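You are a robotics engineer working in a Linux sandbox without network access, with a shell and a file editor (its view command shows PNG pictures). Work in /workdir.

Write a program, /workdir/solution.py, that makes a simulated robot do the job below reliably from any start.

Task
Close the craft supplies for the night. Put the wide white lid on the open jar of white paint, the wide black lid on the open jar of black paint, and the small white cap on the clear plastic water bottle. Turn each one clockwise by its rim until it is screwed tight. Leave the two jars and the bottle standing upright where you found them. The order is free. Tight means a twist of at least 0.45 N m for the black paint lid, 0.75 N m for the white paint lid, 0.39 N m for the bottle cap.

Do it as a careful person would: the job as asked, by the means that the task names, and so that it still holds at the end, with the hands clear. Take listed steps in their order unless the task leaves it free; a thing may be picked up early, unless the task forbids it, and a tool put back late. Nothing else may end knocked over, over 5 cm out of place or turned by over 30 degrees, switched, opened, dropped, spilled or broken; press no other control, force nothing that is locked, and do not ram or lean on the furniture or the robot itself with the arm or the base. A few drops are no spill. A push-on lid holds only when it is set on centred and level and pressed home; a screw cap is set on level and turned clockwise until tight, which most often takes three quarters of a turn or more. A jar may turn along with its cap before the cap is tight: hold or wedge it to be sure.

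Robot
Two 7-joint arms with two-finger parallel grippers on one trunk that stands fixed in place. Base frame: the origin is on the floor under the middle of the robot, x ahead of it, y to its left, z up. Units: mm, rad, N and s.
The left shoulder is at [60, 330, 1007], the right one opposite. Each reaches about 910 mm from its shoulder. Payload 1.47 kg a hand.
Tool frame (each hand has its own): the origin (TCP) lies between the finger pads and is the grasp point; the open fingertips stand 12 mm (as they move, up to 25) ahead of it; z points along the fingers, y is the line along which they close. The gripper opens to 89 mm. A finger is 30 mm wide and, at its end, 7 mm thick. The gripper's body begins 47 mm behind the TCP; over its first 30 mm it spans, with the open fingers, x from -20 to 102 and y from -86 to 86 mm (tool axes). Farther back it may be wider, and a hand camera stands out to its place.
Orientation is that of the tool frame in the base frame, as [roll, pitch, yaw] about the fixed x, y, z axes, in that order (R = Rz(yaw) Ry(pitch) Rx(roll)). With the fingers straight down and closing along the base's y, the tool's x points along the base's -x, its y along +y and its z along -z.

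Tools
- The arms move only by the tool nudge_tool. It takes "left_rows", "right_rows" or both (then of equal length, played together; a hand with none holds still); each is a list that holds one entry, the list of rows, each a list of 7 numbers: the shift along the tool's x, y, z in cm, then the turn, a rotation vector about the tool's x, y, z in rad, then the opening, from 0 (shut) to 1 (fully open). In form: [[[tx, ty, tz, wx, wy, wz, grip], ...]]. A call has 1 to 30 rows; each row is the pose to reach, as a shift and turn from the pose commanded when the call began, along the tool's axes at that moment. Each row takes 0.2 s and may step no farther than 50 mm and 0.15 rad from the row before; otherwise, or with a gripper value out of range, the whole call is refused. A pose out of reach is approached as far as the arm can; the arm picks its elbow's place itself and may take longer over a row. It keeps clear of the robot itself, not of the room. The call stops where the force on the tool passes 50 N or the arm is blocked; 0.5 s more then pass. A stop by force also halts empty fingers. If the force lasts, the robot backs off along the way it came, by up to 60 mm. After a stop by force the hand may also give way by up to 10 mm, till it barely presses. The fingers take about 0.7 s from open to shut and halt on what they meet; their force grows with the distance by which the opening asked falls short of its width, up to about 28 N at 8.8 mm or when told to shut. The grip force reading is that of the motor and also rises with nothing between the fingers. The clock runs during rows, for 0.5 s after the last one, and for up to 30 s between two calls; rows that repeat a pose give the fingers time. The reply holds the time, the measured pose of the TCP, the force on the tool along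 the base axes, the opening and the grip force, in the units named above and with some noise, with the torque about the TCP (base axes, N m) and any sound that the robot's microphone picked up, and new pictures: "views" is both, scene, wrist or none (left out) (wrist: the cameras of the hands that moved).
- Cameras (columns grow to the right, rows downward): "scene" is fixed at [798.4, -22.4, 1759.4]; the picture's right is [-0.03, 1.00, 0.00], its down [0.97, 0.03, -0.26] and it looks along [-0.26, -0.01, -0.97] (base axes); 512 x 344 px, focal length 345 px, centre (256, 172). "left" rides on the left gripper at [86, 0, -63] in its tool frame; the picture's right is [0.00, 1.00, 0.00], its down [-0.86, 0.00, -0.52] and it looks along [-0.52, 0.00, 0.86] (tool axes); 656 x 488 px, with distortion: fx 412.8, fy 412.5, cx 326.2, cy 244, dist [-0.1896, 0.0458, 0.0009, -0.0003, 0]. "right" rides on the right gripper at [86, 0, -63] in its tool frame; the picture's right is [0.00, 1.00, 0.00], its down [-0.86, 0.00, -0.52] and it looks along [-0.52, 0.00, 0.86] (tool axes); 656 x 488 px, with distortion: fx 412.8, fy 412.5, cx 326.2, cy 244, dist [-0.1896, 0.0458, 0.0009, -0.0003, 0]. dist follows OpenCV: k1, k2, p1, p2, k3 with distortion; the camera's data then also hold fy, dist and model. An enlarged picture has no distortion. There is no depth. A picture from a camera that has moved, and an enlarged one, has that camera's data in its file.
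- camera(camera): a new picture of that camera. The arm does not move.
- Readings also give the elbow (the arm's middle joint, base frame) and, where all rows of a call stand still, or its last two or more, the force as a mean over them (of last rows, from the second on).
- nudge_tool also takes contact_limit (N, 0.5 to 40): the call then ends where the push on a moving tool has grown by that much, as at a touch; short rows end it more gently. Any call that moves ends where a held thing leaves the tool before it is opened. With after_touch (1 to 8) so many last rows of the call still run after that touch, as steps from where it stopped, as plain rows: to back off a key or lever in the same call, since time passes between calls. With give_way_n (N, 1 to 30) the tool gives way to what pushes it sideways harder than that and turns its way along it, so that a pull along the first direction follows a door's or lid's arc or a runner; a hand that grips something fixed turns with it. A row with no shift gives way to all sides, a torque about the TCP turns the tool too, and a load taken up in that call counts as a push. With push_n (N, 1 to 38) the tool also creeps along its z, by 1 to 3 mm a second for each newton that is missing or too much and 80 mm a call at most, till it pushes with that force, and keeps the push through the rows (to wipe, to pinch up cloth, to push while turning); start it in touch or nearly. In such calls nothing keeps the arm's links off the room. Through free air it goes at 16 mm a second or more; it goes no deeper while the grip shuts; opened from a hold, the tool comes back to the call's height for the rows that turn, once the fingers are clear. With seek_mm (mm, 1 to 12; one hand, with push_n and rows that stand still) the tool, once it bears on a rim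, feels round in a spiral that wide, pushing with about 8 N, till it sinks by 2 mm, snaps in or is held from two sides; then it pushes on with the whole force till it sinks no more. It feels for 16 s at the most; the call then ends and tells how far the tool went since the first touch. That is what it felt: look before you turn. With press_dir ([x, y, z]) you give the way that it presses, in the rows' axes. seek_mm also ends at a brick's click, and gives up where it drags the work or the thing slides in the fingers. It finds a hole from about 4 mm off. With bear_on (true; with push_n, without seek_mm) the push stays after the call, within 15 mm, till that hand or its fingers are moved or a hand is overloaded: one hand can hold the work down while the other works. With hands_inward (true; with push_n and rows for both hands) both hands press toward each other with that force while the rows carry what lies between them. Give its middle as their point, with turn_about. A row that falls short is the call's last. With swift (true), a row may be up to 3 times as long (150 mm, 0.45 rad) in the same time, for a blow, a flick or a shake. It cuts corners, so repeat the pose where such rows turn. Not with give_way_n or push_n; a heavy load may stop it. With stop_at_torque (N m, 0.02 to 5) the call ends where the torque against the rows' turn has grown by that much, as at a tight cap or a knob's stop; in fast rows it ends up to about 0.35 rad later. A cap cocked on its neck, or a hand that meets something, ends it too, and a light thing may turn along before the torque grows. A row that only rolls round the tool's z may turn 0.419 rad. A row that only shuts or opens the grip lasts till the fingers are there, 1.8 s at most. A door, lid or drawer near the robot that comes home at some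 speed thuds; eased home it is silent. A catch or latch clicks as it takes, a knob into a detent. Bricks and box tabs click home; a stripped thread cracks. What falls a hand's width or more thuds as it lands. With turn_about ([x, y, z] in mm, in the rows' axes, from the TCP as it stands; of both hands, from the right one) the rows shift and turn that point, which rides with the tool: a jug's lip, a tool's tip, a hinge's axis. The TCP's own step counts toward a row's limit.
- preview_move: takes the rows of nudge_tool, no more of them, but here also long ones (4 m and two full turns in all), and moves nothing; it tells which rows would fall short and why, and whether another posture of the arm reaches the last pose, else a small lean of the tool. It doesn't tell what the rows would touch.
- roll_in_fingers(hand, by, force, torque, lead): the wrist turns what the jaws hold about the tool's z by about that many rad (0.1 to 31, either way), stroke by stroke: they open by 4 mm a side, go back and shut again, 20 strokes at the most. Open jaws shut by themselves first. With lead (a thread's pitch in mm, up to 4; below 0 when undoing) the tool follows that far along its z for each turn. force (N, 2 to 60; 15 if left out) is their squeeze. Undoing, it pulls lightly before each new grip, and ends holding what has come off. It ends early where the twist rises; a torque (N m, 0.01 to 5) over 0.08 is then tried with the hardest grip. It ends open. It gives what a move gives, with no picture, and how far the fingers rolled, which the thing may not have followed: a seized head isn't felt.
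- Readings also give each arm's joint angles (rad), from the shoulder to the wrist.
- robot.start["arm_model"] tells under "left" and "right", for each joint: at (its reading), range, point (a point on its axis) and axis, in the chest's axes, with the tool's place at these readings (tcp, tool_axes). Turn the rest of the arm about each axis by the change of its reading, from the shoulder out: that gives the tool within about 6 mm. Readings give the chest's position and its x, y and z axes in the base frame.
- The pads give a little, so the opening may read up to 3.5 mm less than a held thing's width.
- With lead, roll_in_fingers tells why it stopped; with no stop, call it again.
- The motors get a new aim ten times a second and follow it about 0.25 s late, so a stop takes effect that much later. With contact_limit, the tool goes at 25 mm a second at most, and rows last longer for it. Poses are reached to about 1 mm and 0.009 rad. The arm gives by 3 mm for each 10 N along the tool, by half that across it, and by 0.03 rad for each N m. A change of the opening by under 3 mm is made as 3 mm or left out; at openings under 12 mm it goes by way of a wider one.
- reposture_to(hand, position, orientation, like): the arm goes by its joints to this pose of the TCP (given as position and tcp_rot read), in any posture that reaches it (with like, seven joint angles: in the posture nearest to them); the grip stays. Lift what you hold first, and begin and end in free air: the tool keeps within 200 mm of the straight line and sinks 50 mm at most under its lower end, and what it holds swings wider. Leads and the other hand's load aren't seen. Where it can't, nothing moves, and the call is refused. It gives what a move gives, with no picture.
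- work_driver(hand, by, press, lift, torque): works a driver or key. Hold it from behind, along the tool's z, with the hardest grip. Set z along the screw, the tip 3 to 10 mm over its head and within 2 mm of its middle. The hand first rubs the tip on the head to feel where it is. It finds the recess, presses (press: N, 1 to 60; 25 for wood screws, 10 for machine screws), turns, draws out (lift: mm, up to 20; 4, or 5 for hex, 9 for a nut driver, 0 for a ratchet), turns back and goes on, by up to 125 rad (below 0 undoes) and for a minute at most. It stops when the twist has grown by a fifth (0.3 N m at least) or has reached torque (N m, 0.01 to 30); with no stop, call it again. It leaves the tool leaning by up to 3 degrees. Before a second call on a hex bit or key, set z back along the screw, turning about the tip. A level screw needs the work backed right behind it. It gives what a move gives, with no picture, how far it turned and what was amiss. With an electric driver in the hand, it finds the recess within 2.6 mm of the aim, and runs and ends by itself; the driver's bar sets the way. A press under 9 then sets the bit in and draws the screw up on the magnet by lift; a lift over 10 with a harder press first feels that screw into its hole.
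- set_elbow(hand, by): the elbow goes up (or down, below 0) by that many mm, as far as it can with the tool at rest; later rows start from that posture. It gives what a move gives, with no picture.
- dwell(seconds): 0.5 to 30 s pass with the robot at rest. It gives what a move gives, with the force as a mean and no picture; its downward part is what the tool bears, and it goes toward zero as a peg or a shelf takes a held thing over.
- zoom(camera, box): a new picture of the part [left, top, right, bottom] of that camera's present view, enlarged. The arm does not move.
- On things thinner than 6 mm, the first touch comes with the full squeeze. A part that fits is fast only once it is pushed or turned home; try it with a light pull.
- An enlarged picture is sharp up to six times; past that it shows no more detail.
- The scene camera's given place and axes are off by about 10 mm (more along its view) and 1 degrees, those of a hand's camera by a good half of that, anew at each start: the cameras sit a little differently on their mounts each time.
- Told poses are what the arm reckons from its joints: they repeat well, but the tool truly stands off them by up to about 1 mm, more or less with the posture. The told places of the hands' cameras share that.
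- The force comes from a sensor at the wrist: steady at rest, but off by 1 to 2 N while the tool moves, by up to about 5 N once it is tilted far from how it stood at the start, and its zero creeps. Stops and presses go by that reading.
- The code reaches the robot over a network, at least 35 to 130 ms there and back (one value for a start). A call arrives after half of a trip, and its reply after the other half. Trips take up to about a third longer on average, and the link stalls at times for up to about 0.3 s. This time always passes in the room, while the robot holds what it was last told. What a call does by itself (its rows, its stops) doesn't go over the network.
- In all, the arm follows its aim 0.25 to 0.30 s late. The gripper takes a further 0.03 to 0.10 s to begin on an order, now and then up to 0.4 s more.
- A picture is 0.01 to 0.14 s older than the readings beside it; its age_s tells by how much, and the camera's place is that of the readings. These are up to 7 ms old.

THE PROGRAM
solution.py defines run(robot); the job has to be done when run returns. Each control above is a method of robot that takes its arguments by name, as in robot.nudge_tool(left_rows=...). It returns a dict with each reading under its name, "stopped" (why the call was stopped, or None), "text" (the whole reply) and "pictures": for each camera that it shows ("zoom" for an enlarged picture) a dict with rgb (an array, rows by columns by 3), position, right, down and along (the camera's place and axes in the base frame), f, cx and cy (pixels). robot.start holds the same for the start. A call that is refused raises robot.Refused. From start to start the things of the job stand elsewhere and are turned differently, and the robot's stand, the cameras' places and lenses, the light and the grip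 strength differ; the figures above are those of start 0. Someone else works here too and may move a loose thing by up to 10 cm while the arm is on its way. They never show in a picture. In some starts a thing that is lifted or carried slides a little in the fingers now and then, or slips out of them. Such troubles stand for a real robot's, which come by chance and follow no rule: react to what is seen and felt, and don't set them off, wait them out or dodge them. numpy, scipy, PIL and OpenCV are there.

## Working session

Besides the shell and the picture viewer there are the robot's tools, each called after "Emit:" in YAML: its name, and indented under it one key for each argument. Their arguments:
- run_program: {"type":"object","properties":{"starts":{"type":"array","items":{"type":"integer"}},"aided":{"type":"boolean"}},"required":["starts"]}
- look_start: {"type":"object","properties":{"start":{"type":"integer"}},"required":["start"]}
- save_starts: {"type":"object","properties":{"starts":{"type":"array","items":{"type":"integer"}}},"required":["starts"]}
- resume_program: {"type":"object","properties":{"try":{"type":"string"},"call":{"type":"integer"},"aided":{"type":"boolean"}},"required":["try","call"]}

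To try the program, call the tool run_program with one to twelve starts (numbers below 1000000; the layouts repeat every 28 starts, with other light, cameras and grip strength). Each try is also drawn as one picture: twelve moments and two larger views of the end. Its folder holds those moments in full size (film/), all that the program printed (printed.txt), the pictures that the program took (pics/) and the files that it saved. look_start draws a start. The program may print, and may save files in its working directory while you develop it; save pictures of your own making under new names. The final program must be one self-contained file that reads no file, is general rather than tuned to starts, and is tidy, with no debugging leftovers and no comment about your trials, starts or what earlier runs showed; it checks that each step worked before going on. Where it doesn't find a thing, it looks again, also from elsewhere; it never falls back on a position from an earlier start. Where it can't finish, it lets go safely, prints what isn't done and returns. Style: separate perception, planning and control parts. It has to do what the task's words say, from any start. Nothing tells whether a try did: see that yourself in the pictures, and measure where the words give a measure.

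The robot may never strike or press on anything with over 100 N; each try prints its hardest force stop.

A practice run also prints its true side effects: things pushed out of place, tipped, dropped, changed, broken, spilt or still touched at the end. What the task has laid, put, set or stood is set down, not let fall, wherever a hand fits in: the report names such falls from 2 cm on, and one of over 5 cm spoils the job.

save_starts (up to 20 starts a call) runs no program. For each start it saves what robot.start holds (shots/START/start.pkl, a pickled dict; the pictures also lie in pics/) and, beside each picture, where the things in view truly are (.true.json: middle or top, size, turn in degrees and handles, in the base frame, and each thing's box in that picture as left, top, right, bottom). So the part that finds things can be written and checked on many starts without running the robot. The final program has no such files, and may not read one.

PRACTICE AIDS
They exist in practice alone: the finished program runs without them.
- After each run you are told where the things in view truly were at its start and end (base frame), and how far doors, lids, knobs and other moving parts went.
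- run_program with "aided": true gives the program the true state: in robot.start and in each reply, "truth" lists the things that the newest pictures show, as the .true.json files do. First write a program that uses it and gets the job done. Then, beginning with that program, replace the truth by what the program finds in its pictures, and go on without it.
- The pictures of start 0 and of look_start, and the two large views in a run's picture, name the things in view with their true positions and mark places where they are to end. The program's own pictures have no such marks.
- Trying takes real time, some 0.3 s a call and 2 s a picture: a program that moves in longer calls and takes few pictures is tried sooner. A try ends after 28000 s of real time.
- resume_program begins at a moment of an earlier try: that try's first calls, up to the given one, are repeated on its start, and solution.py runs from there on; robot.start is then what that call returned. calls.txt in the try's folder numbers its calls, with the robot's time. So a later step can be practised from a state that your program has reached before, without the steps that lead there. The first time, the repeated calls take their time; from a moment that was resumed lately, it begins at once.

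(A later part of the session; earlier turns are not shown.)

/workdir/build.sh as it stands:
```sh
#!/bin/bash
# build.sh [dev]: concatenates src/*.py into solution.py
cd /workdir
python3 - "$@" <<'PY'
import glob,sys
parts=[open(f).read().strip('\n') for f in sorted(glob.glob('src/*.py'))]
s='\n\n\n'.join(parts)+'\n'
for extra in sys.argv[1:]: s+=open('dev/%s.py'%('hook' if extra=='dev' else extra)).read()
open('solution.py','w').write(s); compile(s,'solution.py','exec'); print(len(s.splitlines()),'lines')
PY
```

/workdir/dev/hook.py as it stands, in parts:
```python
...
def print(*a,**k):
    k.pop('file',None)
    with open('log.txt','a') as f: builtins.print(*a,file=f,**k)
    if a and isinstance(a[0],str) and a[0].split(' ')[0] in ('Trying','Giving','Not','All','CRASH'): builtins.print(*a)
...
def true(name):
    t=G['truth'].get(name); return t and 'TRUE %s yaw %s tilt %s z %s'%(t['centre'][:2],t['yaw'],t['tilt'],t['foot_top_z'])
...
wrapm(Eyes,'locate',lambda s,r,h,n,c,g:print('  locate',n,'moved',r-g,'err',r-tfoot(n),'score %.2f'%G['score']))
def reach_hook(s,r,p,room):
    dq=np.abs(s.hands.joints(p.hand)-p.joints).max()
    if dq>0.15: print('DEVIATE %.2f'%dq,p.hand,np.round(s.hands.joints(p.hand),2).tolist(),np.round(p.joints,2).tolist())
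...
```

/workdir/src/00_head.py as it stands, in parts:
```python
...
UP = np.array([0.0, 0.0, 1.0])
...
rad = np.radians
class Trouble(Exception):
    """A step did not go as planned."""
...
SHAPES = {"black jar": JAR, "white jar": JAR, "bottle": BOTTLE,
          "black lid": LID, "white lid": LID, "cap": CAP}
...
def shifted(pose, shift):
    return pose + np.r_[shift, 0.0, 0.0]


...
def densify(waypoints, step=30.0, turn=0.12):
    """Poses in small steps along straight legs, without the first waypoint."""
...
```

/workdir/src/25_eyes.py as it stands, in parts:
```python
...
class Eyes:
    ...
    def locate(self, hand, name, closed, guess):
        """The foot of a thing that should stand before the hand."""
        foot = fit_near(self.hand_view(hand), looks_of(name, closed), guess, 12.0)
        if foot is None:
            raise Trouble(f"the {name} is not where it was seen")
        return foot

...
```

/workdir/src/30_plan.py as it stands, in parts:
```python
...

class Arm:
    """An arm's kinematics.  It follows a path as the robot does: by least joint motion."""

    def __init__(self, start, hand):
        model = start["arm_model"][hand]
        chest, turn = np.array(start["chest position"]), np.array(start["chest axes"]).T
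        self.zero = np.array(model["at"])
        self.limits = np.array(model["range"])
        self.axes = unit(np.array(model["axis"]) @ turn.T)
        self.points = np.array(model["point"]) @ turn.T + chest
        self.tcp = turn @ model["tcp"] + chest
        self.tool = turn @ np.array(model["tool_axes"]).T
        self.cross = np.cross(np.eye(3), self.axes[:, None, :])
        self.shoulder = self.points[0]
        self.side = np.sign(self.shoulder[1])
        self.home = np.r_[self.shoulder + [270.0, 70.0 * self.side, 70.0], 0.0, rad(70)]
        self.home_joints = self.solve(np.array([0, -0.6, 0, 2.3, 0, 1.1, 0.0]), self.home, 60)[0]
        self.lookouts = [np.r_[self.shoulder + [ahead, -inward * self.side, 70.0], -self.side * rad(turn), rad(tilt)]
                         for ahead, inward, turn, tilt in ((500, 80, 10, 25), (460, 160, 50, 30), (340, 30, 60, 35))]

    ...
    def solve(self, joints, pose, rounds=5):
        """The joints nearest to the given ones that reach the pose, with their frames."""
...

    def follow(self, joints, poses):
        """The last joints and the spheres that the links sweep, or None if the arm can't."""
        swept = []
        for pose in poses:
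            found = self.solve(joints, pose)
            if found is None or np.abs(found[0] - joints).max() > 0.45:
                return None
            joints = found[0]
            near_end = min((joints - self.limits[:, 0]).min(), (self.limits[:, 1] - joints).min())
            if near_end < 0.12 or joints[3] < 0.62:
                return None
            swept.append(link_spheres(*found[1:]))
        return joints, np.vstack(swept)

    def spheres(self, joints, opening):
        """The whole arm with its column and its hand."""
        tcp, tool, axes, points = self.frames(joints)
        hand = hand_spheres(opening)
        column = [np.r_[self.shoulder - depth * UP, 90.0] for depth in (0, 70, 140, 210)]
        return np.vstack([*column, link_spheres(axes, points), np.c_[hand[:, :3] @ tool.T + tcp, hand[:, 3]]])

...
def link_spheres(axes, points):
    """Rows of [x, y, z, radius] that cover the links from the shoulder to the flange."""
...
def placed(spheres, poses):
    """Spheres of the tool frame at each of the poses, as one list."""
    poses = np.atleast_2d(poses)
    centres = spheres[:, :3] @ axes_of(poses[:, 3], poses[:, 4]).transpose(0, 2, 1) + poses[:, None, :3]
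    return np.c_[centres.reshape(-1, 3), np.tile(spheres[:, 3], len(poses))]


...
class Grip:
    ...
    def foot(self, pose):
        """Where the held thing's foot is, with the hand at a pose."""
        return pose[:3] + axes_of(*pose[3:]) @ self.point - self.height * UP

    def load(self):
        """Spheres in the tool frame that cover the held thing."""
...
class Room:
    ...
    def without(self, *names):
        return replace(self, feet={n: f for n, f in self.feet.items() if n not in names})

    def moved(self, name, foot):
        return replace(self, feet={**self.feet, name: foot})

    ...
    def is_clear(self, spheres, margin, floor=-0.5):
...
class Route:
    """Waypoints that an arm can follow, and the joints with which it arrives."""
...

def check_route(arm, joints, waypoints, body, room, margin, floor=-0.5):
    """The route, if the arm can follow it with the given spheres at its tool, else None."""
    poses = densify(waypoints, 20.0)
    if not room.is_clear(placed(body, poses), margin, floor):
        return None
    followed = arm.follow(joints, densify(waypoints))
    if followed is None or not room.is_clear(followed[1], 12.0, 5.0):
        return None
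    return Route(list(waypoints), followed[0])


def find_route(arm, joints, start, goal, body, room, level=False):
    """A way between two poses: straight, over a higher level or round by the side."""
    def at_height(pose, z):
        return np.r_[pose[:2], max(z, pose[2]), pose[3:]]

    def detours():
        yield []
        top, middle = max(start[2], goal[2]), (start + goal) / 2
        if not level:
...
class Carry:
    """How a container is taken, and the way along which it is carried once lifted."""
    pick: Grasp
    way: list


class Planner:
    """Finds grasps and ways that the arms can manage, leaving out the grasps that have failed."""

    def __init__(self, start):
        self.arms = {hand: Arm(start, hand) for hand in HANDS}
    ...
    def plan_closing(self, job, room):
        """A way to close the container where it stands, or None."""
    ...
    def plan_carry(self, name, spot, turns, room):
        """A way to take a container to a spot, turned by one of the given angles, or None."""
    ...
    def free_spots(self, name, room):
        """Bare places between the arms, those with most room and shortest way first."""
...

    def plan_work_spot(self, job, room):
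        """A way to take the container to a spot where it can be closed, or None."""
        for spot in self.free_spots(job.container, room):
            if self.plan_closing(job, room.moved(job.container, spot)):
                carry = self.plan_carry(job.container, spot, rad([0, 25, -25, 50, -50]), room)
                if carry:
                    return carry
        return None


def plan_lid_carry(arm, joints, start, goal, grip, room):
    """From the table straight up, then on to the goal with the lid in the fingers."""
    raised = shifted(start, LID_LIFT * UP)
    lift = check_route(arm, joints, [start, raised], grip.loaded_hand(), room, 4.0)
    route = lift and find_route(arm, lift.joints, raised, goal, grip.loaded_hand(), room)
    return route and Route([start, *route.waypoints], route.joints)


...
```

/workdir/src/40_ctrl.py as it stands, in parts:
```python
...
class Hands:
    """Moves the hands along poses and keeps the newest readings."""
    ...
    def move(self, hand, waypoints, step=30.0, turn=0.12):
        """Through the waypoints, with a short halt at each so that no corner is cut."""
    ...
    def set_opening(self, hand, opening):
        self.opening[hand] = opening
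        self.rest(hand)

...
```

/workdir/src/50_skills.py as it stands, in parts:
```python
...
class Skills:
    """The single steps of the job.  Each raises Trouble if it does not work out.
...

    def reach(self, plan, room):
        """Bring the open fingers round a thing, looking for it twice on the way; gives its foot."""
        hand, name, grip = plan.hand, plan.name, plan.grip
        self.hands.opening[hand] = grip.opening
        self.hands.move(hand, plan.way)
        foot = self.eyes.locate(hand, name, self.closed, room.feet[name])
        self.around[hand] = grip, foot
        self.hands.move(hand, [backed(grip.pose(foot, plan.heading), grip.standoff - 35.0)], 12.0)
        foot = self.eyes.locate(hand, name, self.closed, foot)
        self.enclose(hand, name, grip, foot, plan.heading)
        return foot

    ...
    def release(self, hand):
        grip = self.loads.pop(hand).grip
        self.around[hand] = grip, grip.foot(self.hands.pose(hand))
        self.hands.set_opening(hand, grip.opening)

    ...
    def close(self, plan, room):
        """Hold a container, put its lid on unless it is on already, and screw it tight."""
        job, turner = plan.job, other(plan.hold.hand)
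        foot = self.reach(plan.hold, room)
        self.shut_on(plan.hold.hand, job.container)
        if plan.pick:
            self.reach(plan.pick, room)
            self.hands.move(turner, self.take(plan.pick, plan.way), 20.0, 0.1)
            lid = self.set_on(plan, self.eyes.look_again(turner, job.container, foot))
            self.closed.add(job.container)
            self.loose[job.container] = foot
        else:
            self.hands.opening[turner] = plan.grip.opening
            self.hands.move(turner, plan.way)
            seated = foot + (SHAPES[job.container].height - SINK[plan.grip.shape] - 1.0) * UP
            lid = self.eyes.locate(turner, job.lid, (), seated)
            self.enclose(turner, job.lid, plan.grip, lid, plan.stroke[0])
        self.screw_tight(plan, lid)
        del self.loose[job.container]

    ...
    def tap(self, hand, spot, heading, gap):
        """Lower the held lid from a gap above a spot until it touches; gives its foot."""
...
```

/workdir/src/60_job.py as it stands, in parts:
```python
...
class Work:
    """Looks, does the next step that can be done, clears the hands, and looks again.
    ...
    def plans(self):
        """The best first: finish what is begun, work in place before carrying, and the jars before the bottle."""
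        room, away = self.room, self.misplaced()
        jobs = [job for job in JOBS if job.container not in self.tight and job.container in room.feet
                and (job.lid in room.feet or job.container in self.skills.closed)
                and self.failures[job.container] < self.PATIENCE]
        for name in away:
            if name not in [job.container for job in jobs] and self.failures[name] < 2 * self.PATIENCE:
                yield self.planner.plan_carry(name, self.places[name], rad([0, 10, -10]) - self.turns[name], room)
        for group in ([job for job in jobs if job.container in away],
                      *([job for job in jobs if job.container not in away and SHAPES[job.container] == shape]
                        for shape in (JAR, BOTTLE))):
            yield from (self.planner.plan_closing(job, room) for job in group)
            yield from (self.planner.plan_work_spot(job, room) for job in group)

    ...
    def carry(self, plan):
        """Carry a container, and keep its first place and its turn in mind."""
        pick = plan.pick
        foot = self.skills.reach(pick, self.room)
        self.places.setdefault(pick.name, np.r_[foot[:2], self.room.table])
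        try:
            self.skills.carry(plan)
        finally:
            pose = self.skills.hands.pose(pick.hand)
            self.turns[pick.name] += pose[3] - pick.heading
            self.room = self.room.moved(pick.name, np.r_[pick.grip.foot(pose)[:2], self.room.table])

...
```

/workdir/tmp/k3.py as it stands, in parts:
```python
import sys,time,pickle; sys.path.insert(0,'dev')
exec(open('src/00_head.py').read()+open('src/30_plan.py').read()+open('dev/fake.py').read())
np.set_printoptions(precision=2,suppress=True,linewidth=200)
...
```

```bash
cd /workdir && cp -r src tmp/src_ctx4 && python3 - <<'EOF'
p='src/30_plan.py'; s=open(p).read()
s=s.replace('''        self.shoulder = self.points[0]
''','''        self.shoulder, self.mast = self.points[0], chest + turn @ [-150.0, 0.0, 0.0]
''')
old=s[s.index('    def follow(self, joints, poses):'):s.index('    def spheres(self, joints, opening):')]
new='''    def follow(self, joints, poses):
        """The last joints and the spheres that the links sweep, or None if the arm can't.

        Close to its mast, or with the wrist straight, the robot would swing the elbow to a place of its own.
        """
        swept = []
        for pose in poses:
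            found = self.solve(joints, pose)
            if found is None or np.abs(found[0] - joints).max() > 0.45:
                return None
            joints, links = found[0], link_spheres(*found[1:])
            to_limit = min((joints - self.limits[:, 0]).min(), (self.limits[:, 1] - joints).min())
            to_mast = (np.hypot(*(links[:, :2] - self.mast[:2]).T) - links[:, 3]).min()
            if to_limit < 0.12 or to_mast < 45.0 or joints[3] < 0.62 or abs(joints[5]) < Q6:
                return None
            swept.append(links)
        return joints, np.vstack(swept)

'''
s=s.replace(old,new).replace('class Arm:','import os\nQ6=float(os.environ.get("Q6",0))\nclass Arm:')
open(p,'w').write(s)
EOF
./build.sh; (Q6=0 OMP_NUM_THREADS=1 timeout 560 python3 tmp/dry.py > tmp/dry_mast.txt; cat tmp/dry_mast.txt)
```

```text
1618 lines
 0 whi:r70/35 | >r70 | bla:l-70/35 | >r70 | >l10 L40 27s | bot:l-70/55 | >l20 L40 8s
 1 bla:l-40/35 | whi:r115/35 | >l10 | bot:l-70/35 | >l10
 2 bla:l-70/35 | >l90 | whi:l-100/35 | >l90 | >l10 L40 12s | bot:l-70/35 | >l10 L40 6s
 3 bla:r85/35 | whi:r70/35 | bot:l-85/35
 4 >r90 12s | bla:l-55/35 | >r90 | >r50 8s | whi:r130/35 | >r50 | bot:l-70/80
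 5 bla:l-100/35 | whi:r70/35 | >r10 | bot:l-10/35 | >r10
 6 bla:l-70/35 | >r70 | whi:r55/35 | >r70 | bot:l-70/80
 7 bla:l-40/35 | whi:r25/35 | bot:r10/35 17s
 8 bla:r85/35 | whi:r70/35 | >l10 | bot:l-70/55 | >l10
 9 bla:r115/35 | whi:l-85/35 | >r10 | bot:l-70/80 | >r20
10 bla:l-85/35 | whi:l-70/35 | >r10 | bot:l-70/80 | >r10
11 whi:l-85/35 | >l50 | bla:l-70/35 | >r90 | bot:l-70/80
12 whi:r40/35 | >r90 | bla:l-85/35 | >r90 | >r10 | bot:l-70/80 | >r10
13 bla:l-70/35 | >l70 | whi:r70/35 | >l70 | >l10 6s | bot:l-70/80 | >l10 6s
14 whi:r40/35 | >r90 | bla:l-70/35 | >r90 | bot:l-85/80
15 bla:l-70/35 | whi:r70/35 | bot:l-70/55
16 bla:l-85/35 | >l90 | whi:l-100/35 | >l90 | >l10 | bot:l-70/80 | >l10
17 >r90 | bla:l-85/35 | >r90 | >r90 5s | whi:r130/35 | >r90 | bot:l-70/80
18 bla:l-40/35 | whi:r55/35 | bot:l-100/80
19 bla:l-70/35 | whi:r10/55 | bot:l-70/80
20 bla:l-70/35 | whi:r70/35 | bot:l-70/35
21 bla:r70/35 | whi:r85/35 | >l10 | bot:l-70/55 | >l10
22 >l90 | bla:l-70/35 | >l90 | >l90 | whi:r70/35 | >l90 | >r10 L24 27s | bot:l-85/80 | >r10
23 >l70 | bla:l-85/35 | >l70 | >l90 | whi:r70/35 | >l90 | >r10 | bot:l-70/80 | >r10
24 bla:l-70/35 | whi:l-100/55 | >l10 | bot:l-70/35 | >l10
25 >l90 | bla:l-70/35 | >l90 | >l90 | whi:r100/35 | >l90 | bot:l-70/55
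26 whi:r70/35 | >r90 | bla:r85/35 | >r90 | bot:l-70/55
27 bla:l-55/35 | >l90 | whi:r70/35 | >l90 | >l20 | bot:l-100/35 | >l20
```

```bash
cd /workdir && (Q6=0.15 OMP_NUM_THREADS=1 timeout 570 python3 tmp/dry.py > tmp/dry_q6.txt; diff tmp/dry_mast.txt tmp/dry_q6.txt | grep '^>')
```

```text
>  0 whi:r70/35 | >r70 | bla:l-70/35 | >r70 | >l10 L40 51s | bot:l-70/55  UNDONE ['the bottle is not back in its place']
>  1 bla:r70/35 6s | whi:r55/35 | >l10 | bot:l-70/35 | >l10
>  2 bla:l-70/35 | >l90 | whi:l-100/35 | >l90 | >l10 L40 24s | bot:l-70/35 | >l10 L40 14s
>  3 bla:r85/35 | >r90 8s | whi:r100/35 | >r90 | bot:l-85/35
>  4 >l90 42s | bla:l-85/35 | >l90 | >r50 42s | whi:r115/35 | >r30 | bot:l-85/80
>  5 bla:l-100/35 | whi:r85/35 | >r10 10s | bot:l-10/35 | >r10
>  6 bla:r70/35 | >l70 37s | whi:r85/35 | >l70 | bot:l-70/80
>  7 bla:r85/35 | whi:r130/35 | bot:r25/35 22s
>  8 bla:r85/35 | whi:r100/35 | >l10 | bot:l-70/55 | >l10
>  9 bla:r115/35 | whi:l-85/35 | >l10 14s | bot:l-70/80 | >l20 15s
> 10 bla:l-70/35 | whi:l-70/35 | >r10 | bot:l-70/80 | >r10
> 11 whi:l-85/35 | >r30 5s | bla:l-70/35 | >r90 | bot:l-70/80
> 12 >r90 6s | bla:l-85/35 | >r90 | >l90 6s | whi:r130/35 | >l90 | >l10 | bot:l-85/80 | >l10
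> 13 bla:l-85/35 | >l70 | whi:r55/35 | >l70 | >l10 8s | bot:l-85/80 | >l10 6s
> 14 whi:l-70/35 8s | >r90 | bla:l-70/35 | >r90 | bot:l-85/80
> 15 bla:l-100/35 | whi:r70/35 | bot:l-85/55
> 16 bla:l-70/35 | >l90 | whi:l-100/35 | >l90 | >l10 | bot:l-70/80 | >l10
> 17 >l90 17s | bla:l-100/35 | >l90 | >r90 12s | whi:r130/35 | >r90 | >r10 | bot:l-55/80 | >r10
> 18 bla:r85/35 | whi:r70/35 | bot:l-70/80
> 19 bla:l-85/35 | >l90 | whi:r100/35 | >l90 | bot:l-70/80
> 20 bla:l-70/35 | whi:r70/35 | bot:l-85/35
> 21 bla:r70/35 | whi:r85/35 | >l10 | bot:l-85/55 | >l20 12s
> 22 >l90 | bla:l-85/35 | >l90 | >l90 | whi:r70/35 | >l90 | >r10 L24 44s | bot:l-70/80 | >r10
> 23 >l70 | bla:l-85/35 | >l70 | >l90 | whi:r70/35 | >l90 | >r10 7s | bot:l-85/80 | >r10
> 24 bla:l-70/35 | whi:l-100/55 | >l10 5s | bot:l-85/35  UNDONE ['the bottle is not back in its place']
> 25 >r90 8s | bla:r85/35 | >r90 | >l90 | whi:r100/35 | >l90 | bot:l-85/55
> 26 whi:r70/35 | >r90 | bla:r85/35 | >r90 | bot:l-85/55
> 27 bla:l-55/35 | >l90 | whi:r85/35 | >l90 | >l10 | bot:l-100/35 | >l10
```

```bash
cd /workdir && python3 - <<'EOF'
p='src/30_plan.py'; s=open(p).read()
s=s.replace('import os\nQ6=float(os.environ.get("Q6",0))\n','')
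old=s[s.index('    def follow(self, joints, poses):'):s.index('    def spheres(self, joints, opening):')]
new='''    def follow(self, joints, waypoints, room, margin=12.0):
        """The joints with which the arm ends a way, or None if it can't go it with a margin to spare.

        The margin counts in mm for the links and in hundredths of a rad for the joints.
        """
        swept = []
        for pose in densify(waypoints):
            found = self.solve(joints, pose)
            if found is None or np.abs(found[0] - joints).max() > 0.45:
                return None
            joints, links = found[0], link_spheres(*found[1:])
            to_limit = min((joints - self.limits[:, 0]).min(), (self.limits[:, 1] - joints).min(), joints[3] - 0.5)
            to_mast = (np.hypot(*(links[:, :2] - self.mast[:2]).T) - links[:, 3]).min() - MAST_RADIUS
            if min(100 * to_limit, to_mast) < margin:
                return None
            swept.append(links)
        return joints if room.is_clear(np.vstack(swept), margin, 0.4 * margin) else None

'''
s=s.replace(old,new)
s=s.replace("chest + turn @ [-150.0, 0.0, 0.0]","chest + turn @ MAST_PLACE")
s=s.replace('class Arm:','MAST_PLACE = (-150.0, 0.0, 0.0)\nMAST_RADIUS = 33.0\n\n\nclass Arm:')
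old=s[s.index('    poses = densify(waypoints, 20.0)\n    if not room.is_clear(placed(body, poses), margin, floor):'):s.index('def find_route(')]
new='''    if not room.is_clear(placed(body, densify(waypoints, 20.0)), margin):
        return None
    joints = arm.follow(joints, waypoints, room)
    return None if joints is None else Route(list(waypoints), joints)


'''
s=s.replace(old,new).replace("def check_route(arm, joints, waypoints, body, room, margin, floor=-0.5):","def check_route(arm, joints, waypoints, body, room, margin):")
old=s[s.index('    def plan_work_spot(self, job, room):'):s.index('def plan_lid_carry(')]
new='''    def plan_work_spot(self, job, room):
        """A way to take the container to a spot where it can be closed and from where it can be put back, or None."""
        name = job.container
        for spot in self.free_spots(name, room):
            there = room.moved(name, spot)
            carry = self.plan_closing(job, there) and self.plan_carry(name, spot, rad([0, 25, -25, 50, -50]), room)
            if carry and self.plan_return(name, room.feet[name], carry.turn(), there.without(job.lid)):
                return carry
        return None

    def plan_return(self, name, place, turned, room):
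        """A way to put a container back as it stood, or None."""
        return self.plan_carry(name, place, rad([0, 10, -10]) - turned, room)


'''
s=s.replace(old,new)
s=s.replace('''    pick: Grasp
    way: list


class Planner''','''    pick: Grasp
    way: list

    def turn(self):
        return self.way[-1][3] - self.pick.heading


class Planner''')
open(p,'w').write(s)

p='src/60_job.py'; s=open(p).read()
s=s.replace("self.planner.plan_carry(name, self.places[name], rad([0, 10, -10]) - self.turns[name], room)","self.planner.plan_return(name, self.places[name], self.turns[name], room)")
s=s.replace("foot = self.skills.reach(pick, self.room)","foot = self.skills.reach(pick, self.room, plan.way)")
open(p,'w').write(s)

p='src/50_skills.py'; s=open(p).read()
old=s[s.index('    def reach(self, plan, room):'):s.index("        foot = self.eyes.locate(hand, name, self.closed, room.feet[name])")]
new='''    def reach(self, plan, room, onward=()):
        """Bring the open fingers round a thing, looking for it twice on the way; gives its foot.

        The robot may have placed its elbow otherwise than planned, so the rest of the way is checked anew.
        """
        hand, name, grip = plan.hand, plan.name, plan.grip
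        self.hands.opening[hand] = grip.opening
        self.hands.move(hand, plan.way)
        rest = [plan.way[-1], grip.pose(room.feet[name], plan.heading), *onward]
        if self.planner.arms[hand].follow(self.hands.joints(hand), rest, room.without(name), 0.0) is None:
            raise Trouble(f"the {hand} arm has no room in the posture that it has taken")
'''
s=s.replace(old,new).replace("self.reach(plan.pick, room)\n","self.reach(plan.pick, room, plan.way)\n")
open(p,'w').write(s)
p='dev/hook.py'; s=open(p).read()
s=s.replace("def reach_hook(s,r,p,room):","def reach_hook(s,r,p,room,*a):")
open(p,'w').write(s)
EOF
grep -n "floor\|\.follow(" src/*.py; ./build.sh; grep -h "  held" runs/01[679]*/log.txt runs/025*/log.txt | awk '{print}' | python3 -c "
import sys,re
for l in sys.stdin:
    m=re.search(r'slid \[(.*?)\] tilt (\S+)',l)
    if m:
        v=[float(x) for x in m.group(1).split()]
        if max(map(abs,v))>3 or float(m.group(2))>4: print(l.strip())
"; grep -c "  held" runs/025*/log.txt; grep -H "Trying" runs/01[679]*/log.txt runs/025*/log.txt | cut -c1-150
```

```text
src/30_plan.py:199:    def is_clear(self, spheres, margin, floor=-0.5):
src/30_plan.py:202:        if (heights - radii).min() < floor:
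src/30_plan.py:234:    joints = arm.follow(joints, waypoints, room)
src/50_skills.py:79:        if self.planner.arms[hand].follow(self.hands.joints(hand), rest, room.without(name), 0.0) is None:
1631 lines
runs/025_start0/log.txt:3
runs/025_start13/log.txt:3
runs/025_start18/log.txt:3
runs/025_start19/log.txt:3
runs/025_start2/log.txt:3
runs/025_start21/log.txt:3
runs/025_start3/log.txt:3
runs/025_start4/log.txt:3
runs/025_start7/log.txt:3
runs/025_start9/log.txt:3
runs/017_start37/log.txt:Trying the right hand was stopped: stopped in row 3 (right hand): the held thing left the tool; the commanded pose is now the
runs/019_start21/log.txt:Trying again, because the left hand fell short of its aim.
runs/019_start21/log.txt:Trying again, because the left hand fell short of its aim.
runs/019_start21/log.txt:Trying again, because the left hand fell short of its aim.
runs/019_start21/log.txt:Trying again, because the left hand fell short of its aim.
runs/019_start21/log.txt:Trying again, because the left hand fell short of its aim.
runs/019_start21/log.txt:Trying again, because the left hand fell short of its aim.
runs/019_start21/log.txt:Trying again, because the left hand fell short of its aim.
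runs/019_start21/log.txt:Trying again, because the left hand fell short of its aim.
runs/019_start21/log.txt:Trying again, because the left hand fell short of its aim.
runs/019_start21/log.txt:Trying again, because the left hand fell short of its aim.
runs/019_start21/log.txt:Trying again, because the left hand fell short of its aim.
runs/019_start21/log.txt:Trying again, because the left hand fell short of its aim.
runs/019_start25/log.txt:Trying again, because the black jar slid down in the fingers.
runs/019_start25/log.txt:Trying again, because the white jar slid down in the fingers.
runs/019_start25/log.txt:Trying again, because the white jar slid down in the fingers.
runs/019_start6/log.txt:Trying again, because the white jar slid down in the fingers.
runs/025_start13/log.txt:Trying again, because the white jar slid down in the fingers.
runs/025_start13/log.txt:Trying again, because the bottle slid down in the fingers.
```

```bash
cd /workdir && (OMP_NUM_THREADS=1 timeout 570 python3 tmp/dry.py > tmp/dry2.txt; diff tmp/dry_mast.txt tmp/dry2.txt | grep '^>'; wc -l tmp/dry2.txt)
```

```text
>  0 whi:r70/35 | >r70 | bla:l-70/35 | >r70 | >l10 L40 36s | bot:l-70/55 | >l20 L40 8s
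>  2 bla:l-70/35 | >l90 | whi:l-100/35 | >l90 | >l10 L40 19s | bot:l-70/35 | >l10 L40 6s
>  4 >r90 12s | bla:l-55/35 | >r90 | >r50 10s | whi:r130/35 | >r50 | bot:l-70/80
>  7 bla:l-40/35 | whi:r25/35 | bot:r10/35 18s
>  9 bla:r115/35 | whi:l-85/35 | >r10 5s | bot:l-70/80 | >r20
> 10 bla:l-85/35 | whi:l-70/35 | >r10 6s | bot:l-70/80 | >r10
> 12 whi:r40/35 | >r90 | bla:l-85/35 | >r90 | >r10 5s | bot:l-70/80 | >r10
> 13 bla:l-70/35 | >l70 | whi:r70/35 | >l70 | >l10 14s | bot:l-70/80 | >l10 7s
> 17 >r90 | bla:l-85/35 | >r90 | >r90 6s | whi:r130/35 | >r90 | bot:l-70/80
> 22 >l90 | bla:l-70/35 | >l90 | >l90 | whi:r70/35 | >l90 | >r10 L24 28s | bot:l-85/80 | >r10
28 tmp/dry2.txt
```

```bash
cd /workdir && cat > tmp/d4.py <<'EOF'
import json,glob,pickle,numpy as np,sys
sys.path.insert(0,'/workdir'); import solution
NAMES={'white paint jar':'white jar','black paint jar':'black jar','water bottle':'bottle','white paint lid':'white lid','black paint lid':'black lid','bottle cap':'cap'}
for n in range(28):
    t=json.load(open(glob.glob(f'/workdir/shots/{n}/pics/*scene*.true.json')[0])); th=t['things'] if isinstance(t,dict) else t
    T={NAMES[x['name']]:np.array(x['centre'][:2]) for x in th if x['name'] in NAMES}
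    out=[]
    for f in sorted(glob.glob(f'/workdir/runs/0[12][3569]_start{n}/01_survey.pkl')):
        d=pickle.load(open(f,'rb'))
        if 'feet' in d: out.append({k:round(float(np.linalg.norm(v[:2]-T[k]))) for k,v in d['feet'].items() if k in T and np.linalg.norm(v[:2]-T[k])>6})
    print(n,len(T),out,[x['name'] for x in th if x['name'] not in NAMES] if n<2 else '')
EOF
python3 tmp/d4.py; grep -h "locate" runs/01[69]*/log.txt runs/025*/log.txt | python3 -c "
import sys,re
v=[max(abs(float(x)) for x in re.search(r'moved \[(.*?)\]',l).group(1).split()) for l in sys.stdin]; print(len(v),sorted(v)[-8:])"
```

```text
0 5 [{}, {}] []
1 5 [{}] []
2 5 [{}, {}] 
3 5 [{}, {}] 
4 4 [{}, {}] 
5 5 [{}] 
6 5 [{}, {}] 
7 5 [{}, {}] 
8 5 [{}] 
9 5 [{}, {}] 
10 6 [{}] 
11 5 [{}] 
12 6 [{}] 
13 5 [{}, {}] 
14 6 [{}] 
15 6 [{}] 
16 4 [{}] 
17 5 [{}] 
18 4 [{}, {}] 
19 5 [{}, {}] 
20 5 [{}] 
21 6 [{}, {}] 
22 5 [{}] 
23 4 [{}] 
24 5 [{}] 
25 6 [{}] 
26 5 [{}] 
27 5 [{}] 
572 [3.4, 3.7, 4.1, 4.1, 4.6, 4.7, 5.2, 5.5]
```

```bash
cd /workdir && python3 -c "
import pickle
for n in (3,15,20,18): print(n,pickle.load(open(f'shots/{n}/start.pkl','rb'))['left_position'])" > tmp/pos.txt; cat tmp/pos.txt; cat > dev/x4.py <<'EOF'


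X={}
def once(k):
    if k in X: return False
    X[k]=1; print('INJECT',k,T()); return True
def case():
    p=G['S'].eyes.robot.start['left_position']
    return min(POS,key=lambda n:np.linalg.norm(np.array(POS[n])-p))
_sv=Skills.survey
def survey(s):
    r=_sv(s)
    if case()==3 and once('moved lid'): r=r.moved('black lid',r.feet['black lid']+[-40,-30,0])
    if case()==15 and once('moved jar'): r=r.moved('black jar',r.feet['black jar']+[0,40,0])
    return r
Skills.survey=survey
_st=Skills.stroke
def stroke(s,h,a,sw):
    r=_st(s,h,a,sw)
    if case()==3 and once('abort stroke'): raise Trouble('injected')
    return r
Skills.stroke=stroke
_so2=Skills.set_on
def set_on(s,plan,foot):
    job,hand,grip,heading=plan.job,plan.pick.hand,plan.grip,plan.stroke[0]
    if case() in (3,20) and (case()==20 or job.lid!='black lid') and once('false hit '+job.lid):
        rim=np.r_[foot[:2],grip.foot(s.loads[hand].taken_at)[2]+SHAPES[job.container].height]
        a=heading+(0 if case()==3 else 2.4)
        reached=s.tap(hand,rim+(3.0 if case()==3 else 4.5)*np.array([np.cos(a),np.sin(a),0]),heading,12.0); print('  at',reached-rim)
        s.release(hand); return reached
    if case()==18 and once('tilt '+job.lid):
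        rim=np.r_[foot[:2],grip.foot(s.loads[hand].taken_at)[2]+SHAPES[job.container].height]
        g=replace(grip,tilt=grip.tilt+rad(8 if job.lid=='white lid' else -10)); s.loads[hand].grip=g
    return _so2(s,plan,foot)
Skills.set_on=set_on
_tk=Skills.take
def take(s,plan,way):
    w=_tk(s,plan,way)
    if case()==15 and plan.name in ('white lid','cap') and once('drop '+plan.name):
        s.hands.move(plan.hand,w[:1] if plan.name=='cap' else [w[0],shifted(w[0],50*UP)]); s.hands.set_opening(plan.hand,plan.grip.opening); s.hands.set_opening(plan.hand,0.); raise Trouble('dropped')
    return w
Skills.take=take
EOF
python3 - <<'EOF'
import ast
d={int(l.split(' ',1)[0]):ast.literal_eval(l.split(' ',1)[1]) for l in open('/workdir/tmp/pos.txt')}
open('/workdir/dev/x4.py','a').write('POS=%r\n'%d)
EOF
./build.sh dev x4
```

```text
3 [379.3, 98.5, 1165.5]
15 [363.8, 145.5, 1160.1]
20 [412.8, 210.2, 1152.8]
18 [360.3, 153.3, 1165.7]
1784 lines
```

Emit:
run_program:
  starts: [3,15,20,18]
  aided: true

```text
start 3: the program ran to its end; ended at 545 s after 323 calls; force stops 0; side effects: none; picture: runs/027_start3/film.png
truly, at the start (base frame, mm): white paint jar middle [498.0, -23.0, 793.0], turned 171.0 degrees; black paint jar middle [564.0, -205.0, 793.0], turned -12.0 degrees; water bottle middle [683.0, -3.0, 854.0], turned 141.0 degrees; black paint lid middle [480.0, -120.0, 766.0], turned -90.0 degrees; white paint lid middle [480.0, 220.0, 766.0], turned -90.0 degrees
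truly, at the end (base frame, mm): white paint jar middle [497.0, -23.0, 793.0], turned 171.0 degrees; black paint jar middle [563.0, -206.0, 793.0], turned -12.0 degrees; water bottle middle [684.0, -2.0, 854.0], turned 139.0 degrees; black paint lid middle [563.0, -206.0, 823.0], turned 86.0 degrees
truly, parts that move: loaded glue stick slides from 0 (shut) to 126 (open) mm: 0 at the start, 0 to 0 on the way, 0 at the end; glue gun trigger turns from 0 (shut) to 17 (open) degrees: -0 at the start, -0 to -0 on the way, -0 at the end
Trying again, because the black lid is not where it was seen.
Trying again, because injected.
All three lids are screwed tight.

start 15: the program ran to its end; ended at 643 s after 394 calls; force stops 0; side effects: none; picture: runs/027_start15/film.png
truly, at the start (base frame, mm): white paint jar middle [411.0, -63.0, 793.0], turned 27.0 degrees; black paint jar middle [414.0, 40.0, 793.0], turned 78.0 degrees; water bottle middle [647.0, -21.0, 854.0], turned 84.0 degrees; black paint lid middle [480.0, -220.0, 766.0], turned -90.0 degrees; white paint lid middle [480.0, 120.0, 766.0], turned -90.0 degrees; bottle cap middle [620.0, -180.0, 768.0], turned -90.0 degrees
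truly, at the end (base frame, mm): white paint jar middle [410.0, -63.0, 793.0], turned 27.0 degrees; black paint jar middle [413.0, 40.0, 793.0], turned 77.0 degrees; water bottle middle [648.0, -22.0, 854.0], turned 83.0 degrees; white paint lid middle [410.0, -63.0, 823.0], turned 3.0 degrees; black paint lid middle [413.0, 40.0, 823.0], turned 0.0 degrees
truly, parts that move: loaded glue stick slides from 0 (shut) to 126 (open) mm: 0 at the start, 0 to 0 on the way, 0 at the end; glue gun trigger turns from 0 (shut) to 17 (open) degrees: -0 at the start, -0 to -0 on the way, -0 at the end
Trying again, because the black jar is not where it was seen.
Trying again, because dropped.
Trying again, because dropped.
Trying again, because the cap does not go on as it sits in the fingers.
All three lids are screwed tight.

start 20: the program ran to its end; ended at 518 s after 307 calls; force stops 0; side effects: none; picture: runs/027_start20/film.png
truly, at the start (base frame, mm): white paint jar middle [441.0, 86.0, 793.0], turned 22.0 degrees; black paint jar middle [448.0, -147.0, 793.0], turned 6.0 degrees; water bottle middle [654.0, 60.0, 854.0], turned 113.0 degrees; white paint lid middle [530.0, 170.0, 766.0], turned -90.0 degrees; black paint lid middle [530.0, -170.0, 766.0], turned -90.0 degrees
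truly, at the end (base frame, mm): white paint jar middle [439.0, 86.0, 793.0], turned 22.0 degrees; black paint jar middle [448.0, -147.0, 793.0], turned 6.0 degrees; water bottle middle [654.0, 59.0, 854.0], turned 113.0 degrees; wood offcut middle [699.0, 86.0, 764.0], turned -116.0 degrees; bottle cap middle [651.0, 173.0, 776.0], turned 141.0 degrees; wood offcut middle [745.0, 143.0, 764.0], turned -50.0 degrees; white paint lid middle [439.0, 86.0, 823.0], turned -58.0 degrees; blank plaque middle [735.0, 280.0, 766.0], turned -86.0 degrees; month bar middle [819.0, -118.0, 765.0], turned 87.0 degrees; black paint lid middle [459.0, -142.0, 828.0], turned -114.0 degrees; high digit cube middle [745.0, -195.0, 774.0], turned -73.0 degrees; low digit cube middle [872.0, -119.0, 782.0], turned -104.0 degrees; month bar middle [888.0, -141.0, 782.0], turned -107.0 degrees; block calendar middle [919.0, -151.0, 782.0], turned -104.0 degrees; foam brush middle [866.0, 295.0, 766.0], turned 82.0 degrees; house sign middle [953.0, -146.0, 764.0], turned -102.0 degrees
truly, parts that move: loaded glue stick slides from 0 (shut) to 126 (open) mm: 0 at the start, 0 to 0 on the way, 0 at the end; glue gun trigger turns from 0 (shut) to 17 (open) degrees: -0 at the start, -0 to -0 on the way, -0 at the end
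Trying again, because the right hand does not hold the black lid.
Trying again, because the right hand fell short of its aim.
Trying again, because the black jar is not where it was seen.
Trying again, because the black jar is not where it was seen.
Trying again, because the black jar is not where it was seen.
Trying again, because the black jar is not where it was seen.
Trying again, because the black jar is not where it was seen.
Trying again, because the black jar is not where it was seen.
Trying again, because the black jar is not where it was seen.
Trying again, because the black jar is not where it was seen.
Trying again, because the black jar is not where it was seen.
Trying again, because the right hand does not hold the cap.
Trying again, because the right hand fell short of its aim.
Trying again, because the right hand fell short of its aim.
Trying again, because the right hand fell short of its aim.
Giving up, because the hands cannot be taken home.
Not done: the black lid is not screwed tight; the cap is not screwed tight.

start 18: the program ran to its end; ended at 696 s after 386 calls; force stops 0; side effects: none; picture: runs/027_start18/film.png
truly, at the start (base frame, mm): white paint jar middle [476.0, 193.0, 793.0], turned -141.0 degrees; black paint jar middle [508.0, -269.0, 793.0], turned 97.0 degrees; water bottle middle [602.0, -81.0, 854.0], turned -180.0 degrees; black paint lid middle [580.0, -170.0, 766.0], turned -90.0 degrees
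truly, at the end (base frame, mm): white paint jar middle [475.0, 194.0, 793.0], turned -140.0 degrees; black paint jar middle [507.0, -271.0, 793.0], turned 96.0 degrees; water bottle middle [601.0, -80.0, 854.0], turned 180.0 degrees; black paint lid middle [507.0, -271.0, 823.0], turned 61.0 degrees; white paint lid middle [475.0, 194.0, 823.0], turned 56.0 degrees; bottle cap middle [601.0, -80.0, 944.0], turned 30.0 degrees
truly, parts that move: loaded glue stick slides from 0 (shut) to 126 (open) mm: 0 at the start, 0 to 0 on the way, 0 at the end; glue gun trigger turns from 0 (shut) to 17 (open) degrees: -0 at the start, -0 to -0 on the way, -0 at the end
Trying again, because the black lid does not go on as it sits in the fingers.
Trying again, because the white lid does not go on as it sits in the fingers.
Trying again, because the cap does not go on as it sits in the fingers.
All three lids are screwed tight.
```

```bash
cd /workdir && for n in 3 20; do echo "--- $n"; grep -v "  locate\|grasped\|  held" runs/027_start$n/log.txt | cut -c1-250 | awk '!/^survey/ || !s++' ; done; echo; grep "INJECT\|SETON\|Trying\|strokes" runs/027_start15/log.txt runs/027_start18/log.txt -h | cut -c1-200
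```

```text
--- 3
calibrated table 760.4 [ 3.4 -2.5  5.3] [ 2.1 -3.2  4.4] c28 t33
survey {'black jar': ([563.0, -205.0], 0.9), 'white jar': ([497.0, -23.0], 0.6), 'bottle': ([682.0, -3.0], 1.0), 'black lid': ([479.0, -120.0], 1.1), 'white lid': ([479.0, 220.0], 1.1), 'cap': ([618.0, -80.0], 1.9)} c32 t33
INJECT moved lid c32 t33
== close black jar hold right 85 t23 lean 20 stroke [102.5  67.5] pick 98 tallest 50.0 plan 0.2s
Trying again, because the black lid is not where it was seen.
== close black jar hold right 100 t23 lean 20 stroke [117.5  82.5] pick 43 tallest 50.0 plan 0.4s
  SETON black lid pecks 1 at [ 0.4 -0.1] z [ 0.  -0.1 -6.6] c74 t115
INJECT abort stroke c78 t122
Trying again, because injected.
== close black jar hold left -40 t23 lean 20 stroke [-22.5 -57.5] pick None tallest 50.0 plan 0.1s
  strokes turned 212 [(0.03, 2.2, 0), (0.05, 2.3, 0), (0.09, 2.7, 0), (0.06, 1.8, 0), (0.09, 1.9, 0), (0.09, 1.9, 0), (0.13, 2.2, 0), (-0.2, 1.3, 1)]
  TIGHTEN True needed 0.45 zero -0.01 0.23 0.28 0.33 0.36 0.40 0.43 0.50 0.52 0.59 0.64 F [0.9, 0.1, -0.2] c143 t234
== close white jar hold right 70 t23 lean 20 stroke [87.5 52.5] pick 90 tallest 50.0 plan 0.1s
INJECT false hit white lid c173 t289
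  at [ 0.6  2.9 -0.3]
  strokes turned 278 [(0.05, 2.4, 0), (0.06, 0.4, 0), (0.07, 0.6, 0), (0.07, 2.1, 0), (0.07, 2.1, 0), (0.08, 2.2, 0), (0.08, 1.7, 0), (-0.11, 0.9, 1)]
  TIGHTEN True needed 0.75 zero 0.02 0.21 0.28 0.34 0.40 0.49 0.55 0.62 0.70 0.74 0.84 0.89 0.96 1.04 F [-0.7, -0.6, 0.3] c224 t373
== close bottle hold left -85 t10 lean 20 stroke [ -97.5 -132.5] pick -81 tallest 50.0 plan 0.1s
INJECT false hit cap c253 t423
  at [ 0.3 -2.8 -0.1]
  strokes turned 317 [(-0.05, 1.7, 0), (-0.04, 1.4, 0), (-0.0, 1.3, 0), (0.01, 2.2, 0), (-0.01, 2.0, 0), (0.02, 1.1, 0), (0.01, 2.1, 0), (0.02, 2.7, 0), (0.06, 1.5, 0), (-0.22, -0.1, 1)]
  TIGHTEN True needed 0.39 zero 0.01 0.21 0.22 0.26 0.31 0.33 0.38 0.42 0.45 0.48 0.52 F [0.9, 0.8, -0.3] c309 t523
All three lids are screwed tight.
END c323 t544 real 772
--- 20
calibrated table 760.6 [-1.9  0.3 -8.1] [-0.8 -1.7 -1.3] c28 t35
survey {'black jar': ([449.0, -148.0], 0.9), 'white jar': ([442.0, 85.0], 1.0), 'bottle': ([654.0, 60.0], 0.3), 'black lid': ([531.0, -170.0], 0.6), 'white lid': ([530.0, 170.0], 0.2), 'cap': ([670.0, -131.0], 1.4)} c32 t35
== close black jar hold left -70 t23 lean 20 stroke [-52.5 -87.5] pick -56 tallest 50.0 plan 0.1s
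INJECT false hit black lid c47 t71
  at [ 0.8  4.9 -0.3]
Trying again, because the right hand does not hold the black lid.
Trying again, because the right hand fell short of its aim.
== close black jar hold left -100 t23 lean 20 stroke [ -82.5 -117.5] pick None tallest 50.0 plan 0.1s
Trying again, because the black jar is not where it was seen.
== close black jar hold left -40 t23 lean 20 stroke [-22.5 -57.5] pick None tallest 50.0 plan 0.1s
Trying again, because the black jar is not where it was seen.
== close black jar hold left -70 t23 lean 20 stroke [-52.5 -87.5] pick None tallest 50.0 plan 0.0s
Trying again, because the black jar is not where it was seen.
== close black jar hold left -25 t23 lean 20 stroke [ -7.5 -42.5] pick None tallest 50.0 plan 0.4s
Trying again, because the black jar is not where it was seen.
== close black jar hold right 70 t23 lean 20 stroke [87.5 52.5] pick None tallest 50.0 plan 1.0s
Trying again, because the black jar is not where it was seen.
== close black jar hold right 55 t23 lean 20 stroke [72.5 37.5] pick None tallest 50.0 plan 1.2s
Trying again, because the black jar is not where it was seen.
== close black jar hold right 85 t23 lean 20 stroke [102.5  67.5] pick None tallest 50.0 plan 1.0s
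Trying again, because the black jar is not where it was seen.
== close black jar hold right 100 t23 lean 20 stroke [117.5  82.5] pick None tallest 50.0 plan 1.1s
Trying again, because the black jar is not where it was seen.
== close black jar hold right 115 t23 lean 20 stroke [132.5  97.5] pick None tallest 50.0 plan 1.1s
Trying again, because the black jar is not where it was seen.
== close white jar hold right 70 t23 lean 20 stroke [87.5 52.5] pick 86 tallest 50.0 plan 0.1s
INJECT false hit white lid c209 t342
  at [-3.6 -2.9 -0.1]
  strokes turned 314 [(0.1, 2.4, 0), (0.09, 3.6, 0), (0.04, 2.9, 0), (0.11, 3.3, 0), (0.07, 2.8, 0), (0.08, 2.9, 0), (0.11, 3.2, 0), (0.08, 4.3, 0), (0.1, 4.5, 0), (0.08, -0.6, 1)]
  TIGHTEN True needed 0.75 zero 0.01 0.21 0.23 0.31 0.41 0.47 0.56 0.63 0.70 0.76 0.81 0.89 0.97 1.02 F [2.4, -1.9, 2.2] c264 t443
== close bottle hold left -70 t10 lean 20 stroke [ -82.5 -117.5] pick -87 tallest 50.0 plan 0.1s
INJECT false hit cap c294 t497
  at [ 3.1  3.9 -0.2]
Trying again, because the right hand does not hold the cap.
Trying again, because the right hand fell short of its aim.
Trying again, because the right hand fell short of its aim.
Trying again, because the right hand fell short of its aim.
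Giving up, because the hands cannot be taken home.
Not done: the black lid is not screwed tight; the cap is not screwed tight.
END c307 t518 real 642

INJECT moved jar c32 t33
Trying again, because the black jar is not where it was seen.
  SETON black lid pecks 1 at [-0.3  0.5] z [ 0.4 -0.5 -6.5] c63 t92
  strokes turned 249 [(0.06, 1.2, 0), (0.07, 0.3, 0), (0.07, 2.8, 0), (0.07, 3.1, 0), (0.06, 2.3, 0), (0.06, -0.1, 0), (0.12, 3.1, 0), (-0.29, 0.1, 1)]
INJECT drop white lid c135 t210
Trying again, because dropped.
  SETON white lid pecks 7 at [ 1.2 -0.9] z [ 0.2  0.   0.1  0.5  0.3  0.1 -0.   0.4 -6.1] c187 t295
  strokes turned 243 [(0.09, 2.6, 0), (0.05, 2.3, 0), (0.07, 2.4, 0), (0.02, 2.1, 0), (0.06, 2.8, 0), (0.06, 2.3, 0), (-0.27, 0.6, 1)]
INJECT drop cap c257 t412
Trying again, because dropped.
  SETON cap pecks 0 at [-1.2  4. ] z [-0.4 -4.1] c294 t474
Trying again, because the cap does not go on as it sits in the fingers.
  SETON cap pecks 1 at [-0.5  0. ] z [-0.5 -0.2 -9.8] c334 t549
  strokes turned 250 [(0.01, 0.5, 0), (0.01, 0.5, 0), (0.03, 2.6, 0), (0.0, -0.1, 0), (0.03, 2.1, 0), (0.03, -0.1, 0), (0.08, 0.0, 0), (-0.2, -0.1, 1)]
INJECT tilt black lid c46 t71
  SETON black lid pecks 0 at [-4.6  1.1] z [ 6.9 -3. ] c50 t79
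Trying again, because the black lid does not go on as it sits in the fingers.
  SETON black lid pecks 1 at [-0.4 -0.7] z [ 0.1  0.1 -6.5] c89 t161
  strokes turned 246 [(0.01, 3.7, 0), (-0.02, 0.4, 0), (0.02, 3.1, 0), (0.01, 3.4, 0), (0.02, 1.4, 0), (-0.0, 3.3, 0), (0.13, 0.6, 0), (-0.21, 0.4, 1)]
INJECT tilt white lid c163 t291
  SETON white lid pecks 0 at [-1.2 -4.2] z [-2.4  3.7] c167 t299
Trying again, because the white lid does not go on as it sits in the fingers.
  SETON white lid pecks 7 at [-0.7  1.6] z [-0.1 -0.2 -0.1 -1.1 -0.2 -0.   0.1 -0.1 -6.8] c218 t393
  strokes turned 246 [(0.09, 2.9, 0), (0.03, 3.4, 0), (0.1, 2.4, 0), (0.05, 3.2, 0), (0.06, 2.5, 0), (0.04, 2.8, 0), (0.16, 2.4, 0), (-0.29, 0.5, 1)]
INJECT tilt cap c293 t523
  SETON cap pecks 0 at [-2.8  4.4] z [ 2.1 -1.4] c297 t532
Trying again, because the cap does not go on as it sits in the fingers.
  SETON cap pecks 5 at [-0.3 -1.8] z [ 0.1  0.2 -0.1  0.   0.  -0.1 -9.5] c343 t619
  strokes turned 247 [(0.06, 0.4, 0), (0.05, 0.5, 0), (0.0, 3.6, 0), (-0.23, 1.1, 1)]
```

View /workdir/runs/027_start20/film.png

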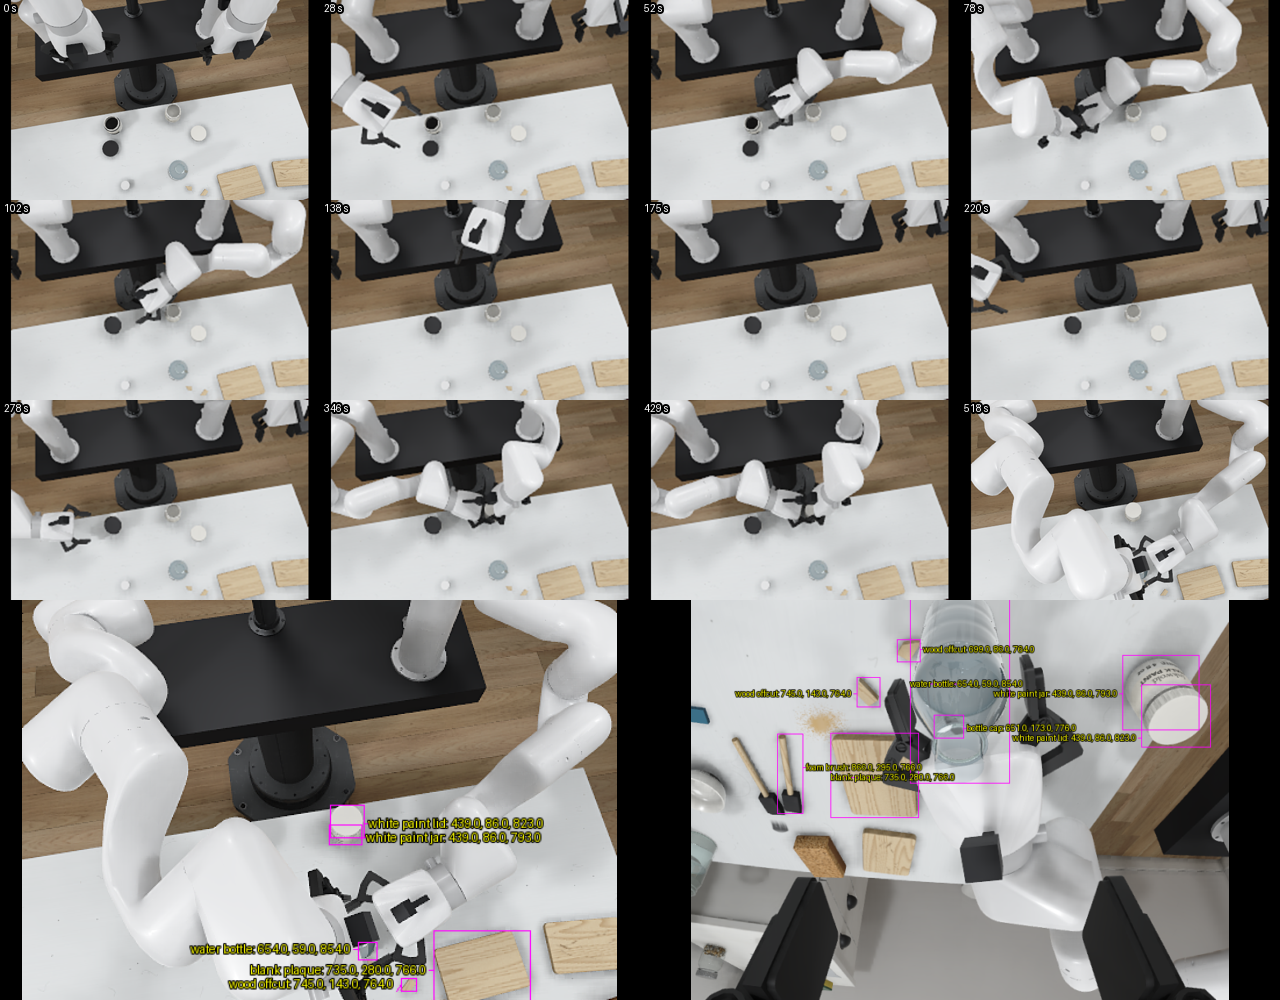

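```bash
cd /workdir && cat > dev/x5.py <<'EOF'


_mv=Hands.move
def move(s,hand,wps,*a):
    p0=s.pose(hand); q0=s.joints(hand)
    try: return _mv(s,hand,wps,*a)
    except Trouble:
        with np.printoptions(precision=2): print('MOVE from',p0,q0,'to',np.array(wps),'ended',s.pose(hand),s.joints(hand),'\n',s.readings['text'])
        X['fail']=X.get('fail',0)+1
        raise
Hands.move=move
_lk=Work.look
def look(s):
    if X.get('fail'): raise Trouble('enough')
    _lk(s)
Work.look=look
EOF
./build.sh dev x4 x5
```

```text
1800 lines
```

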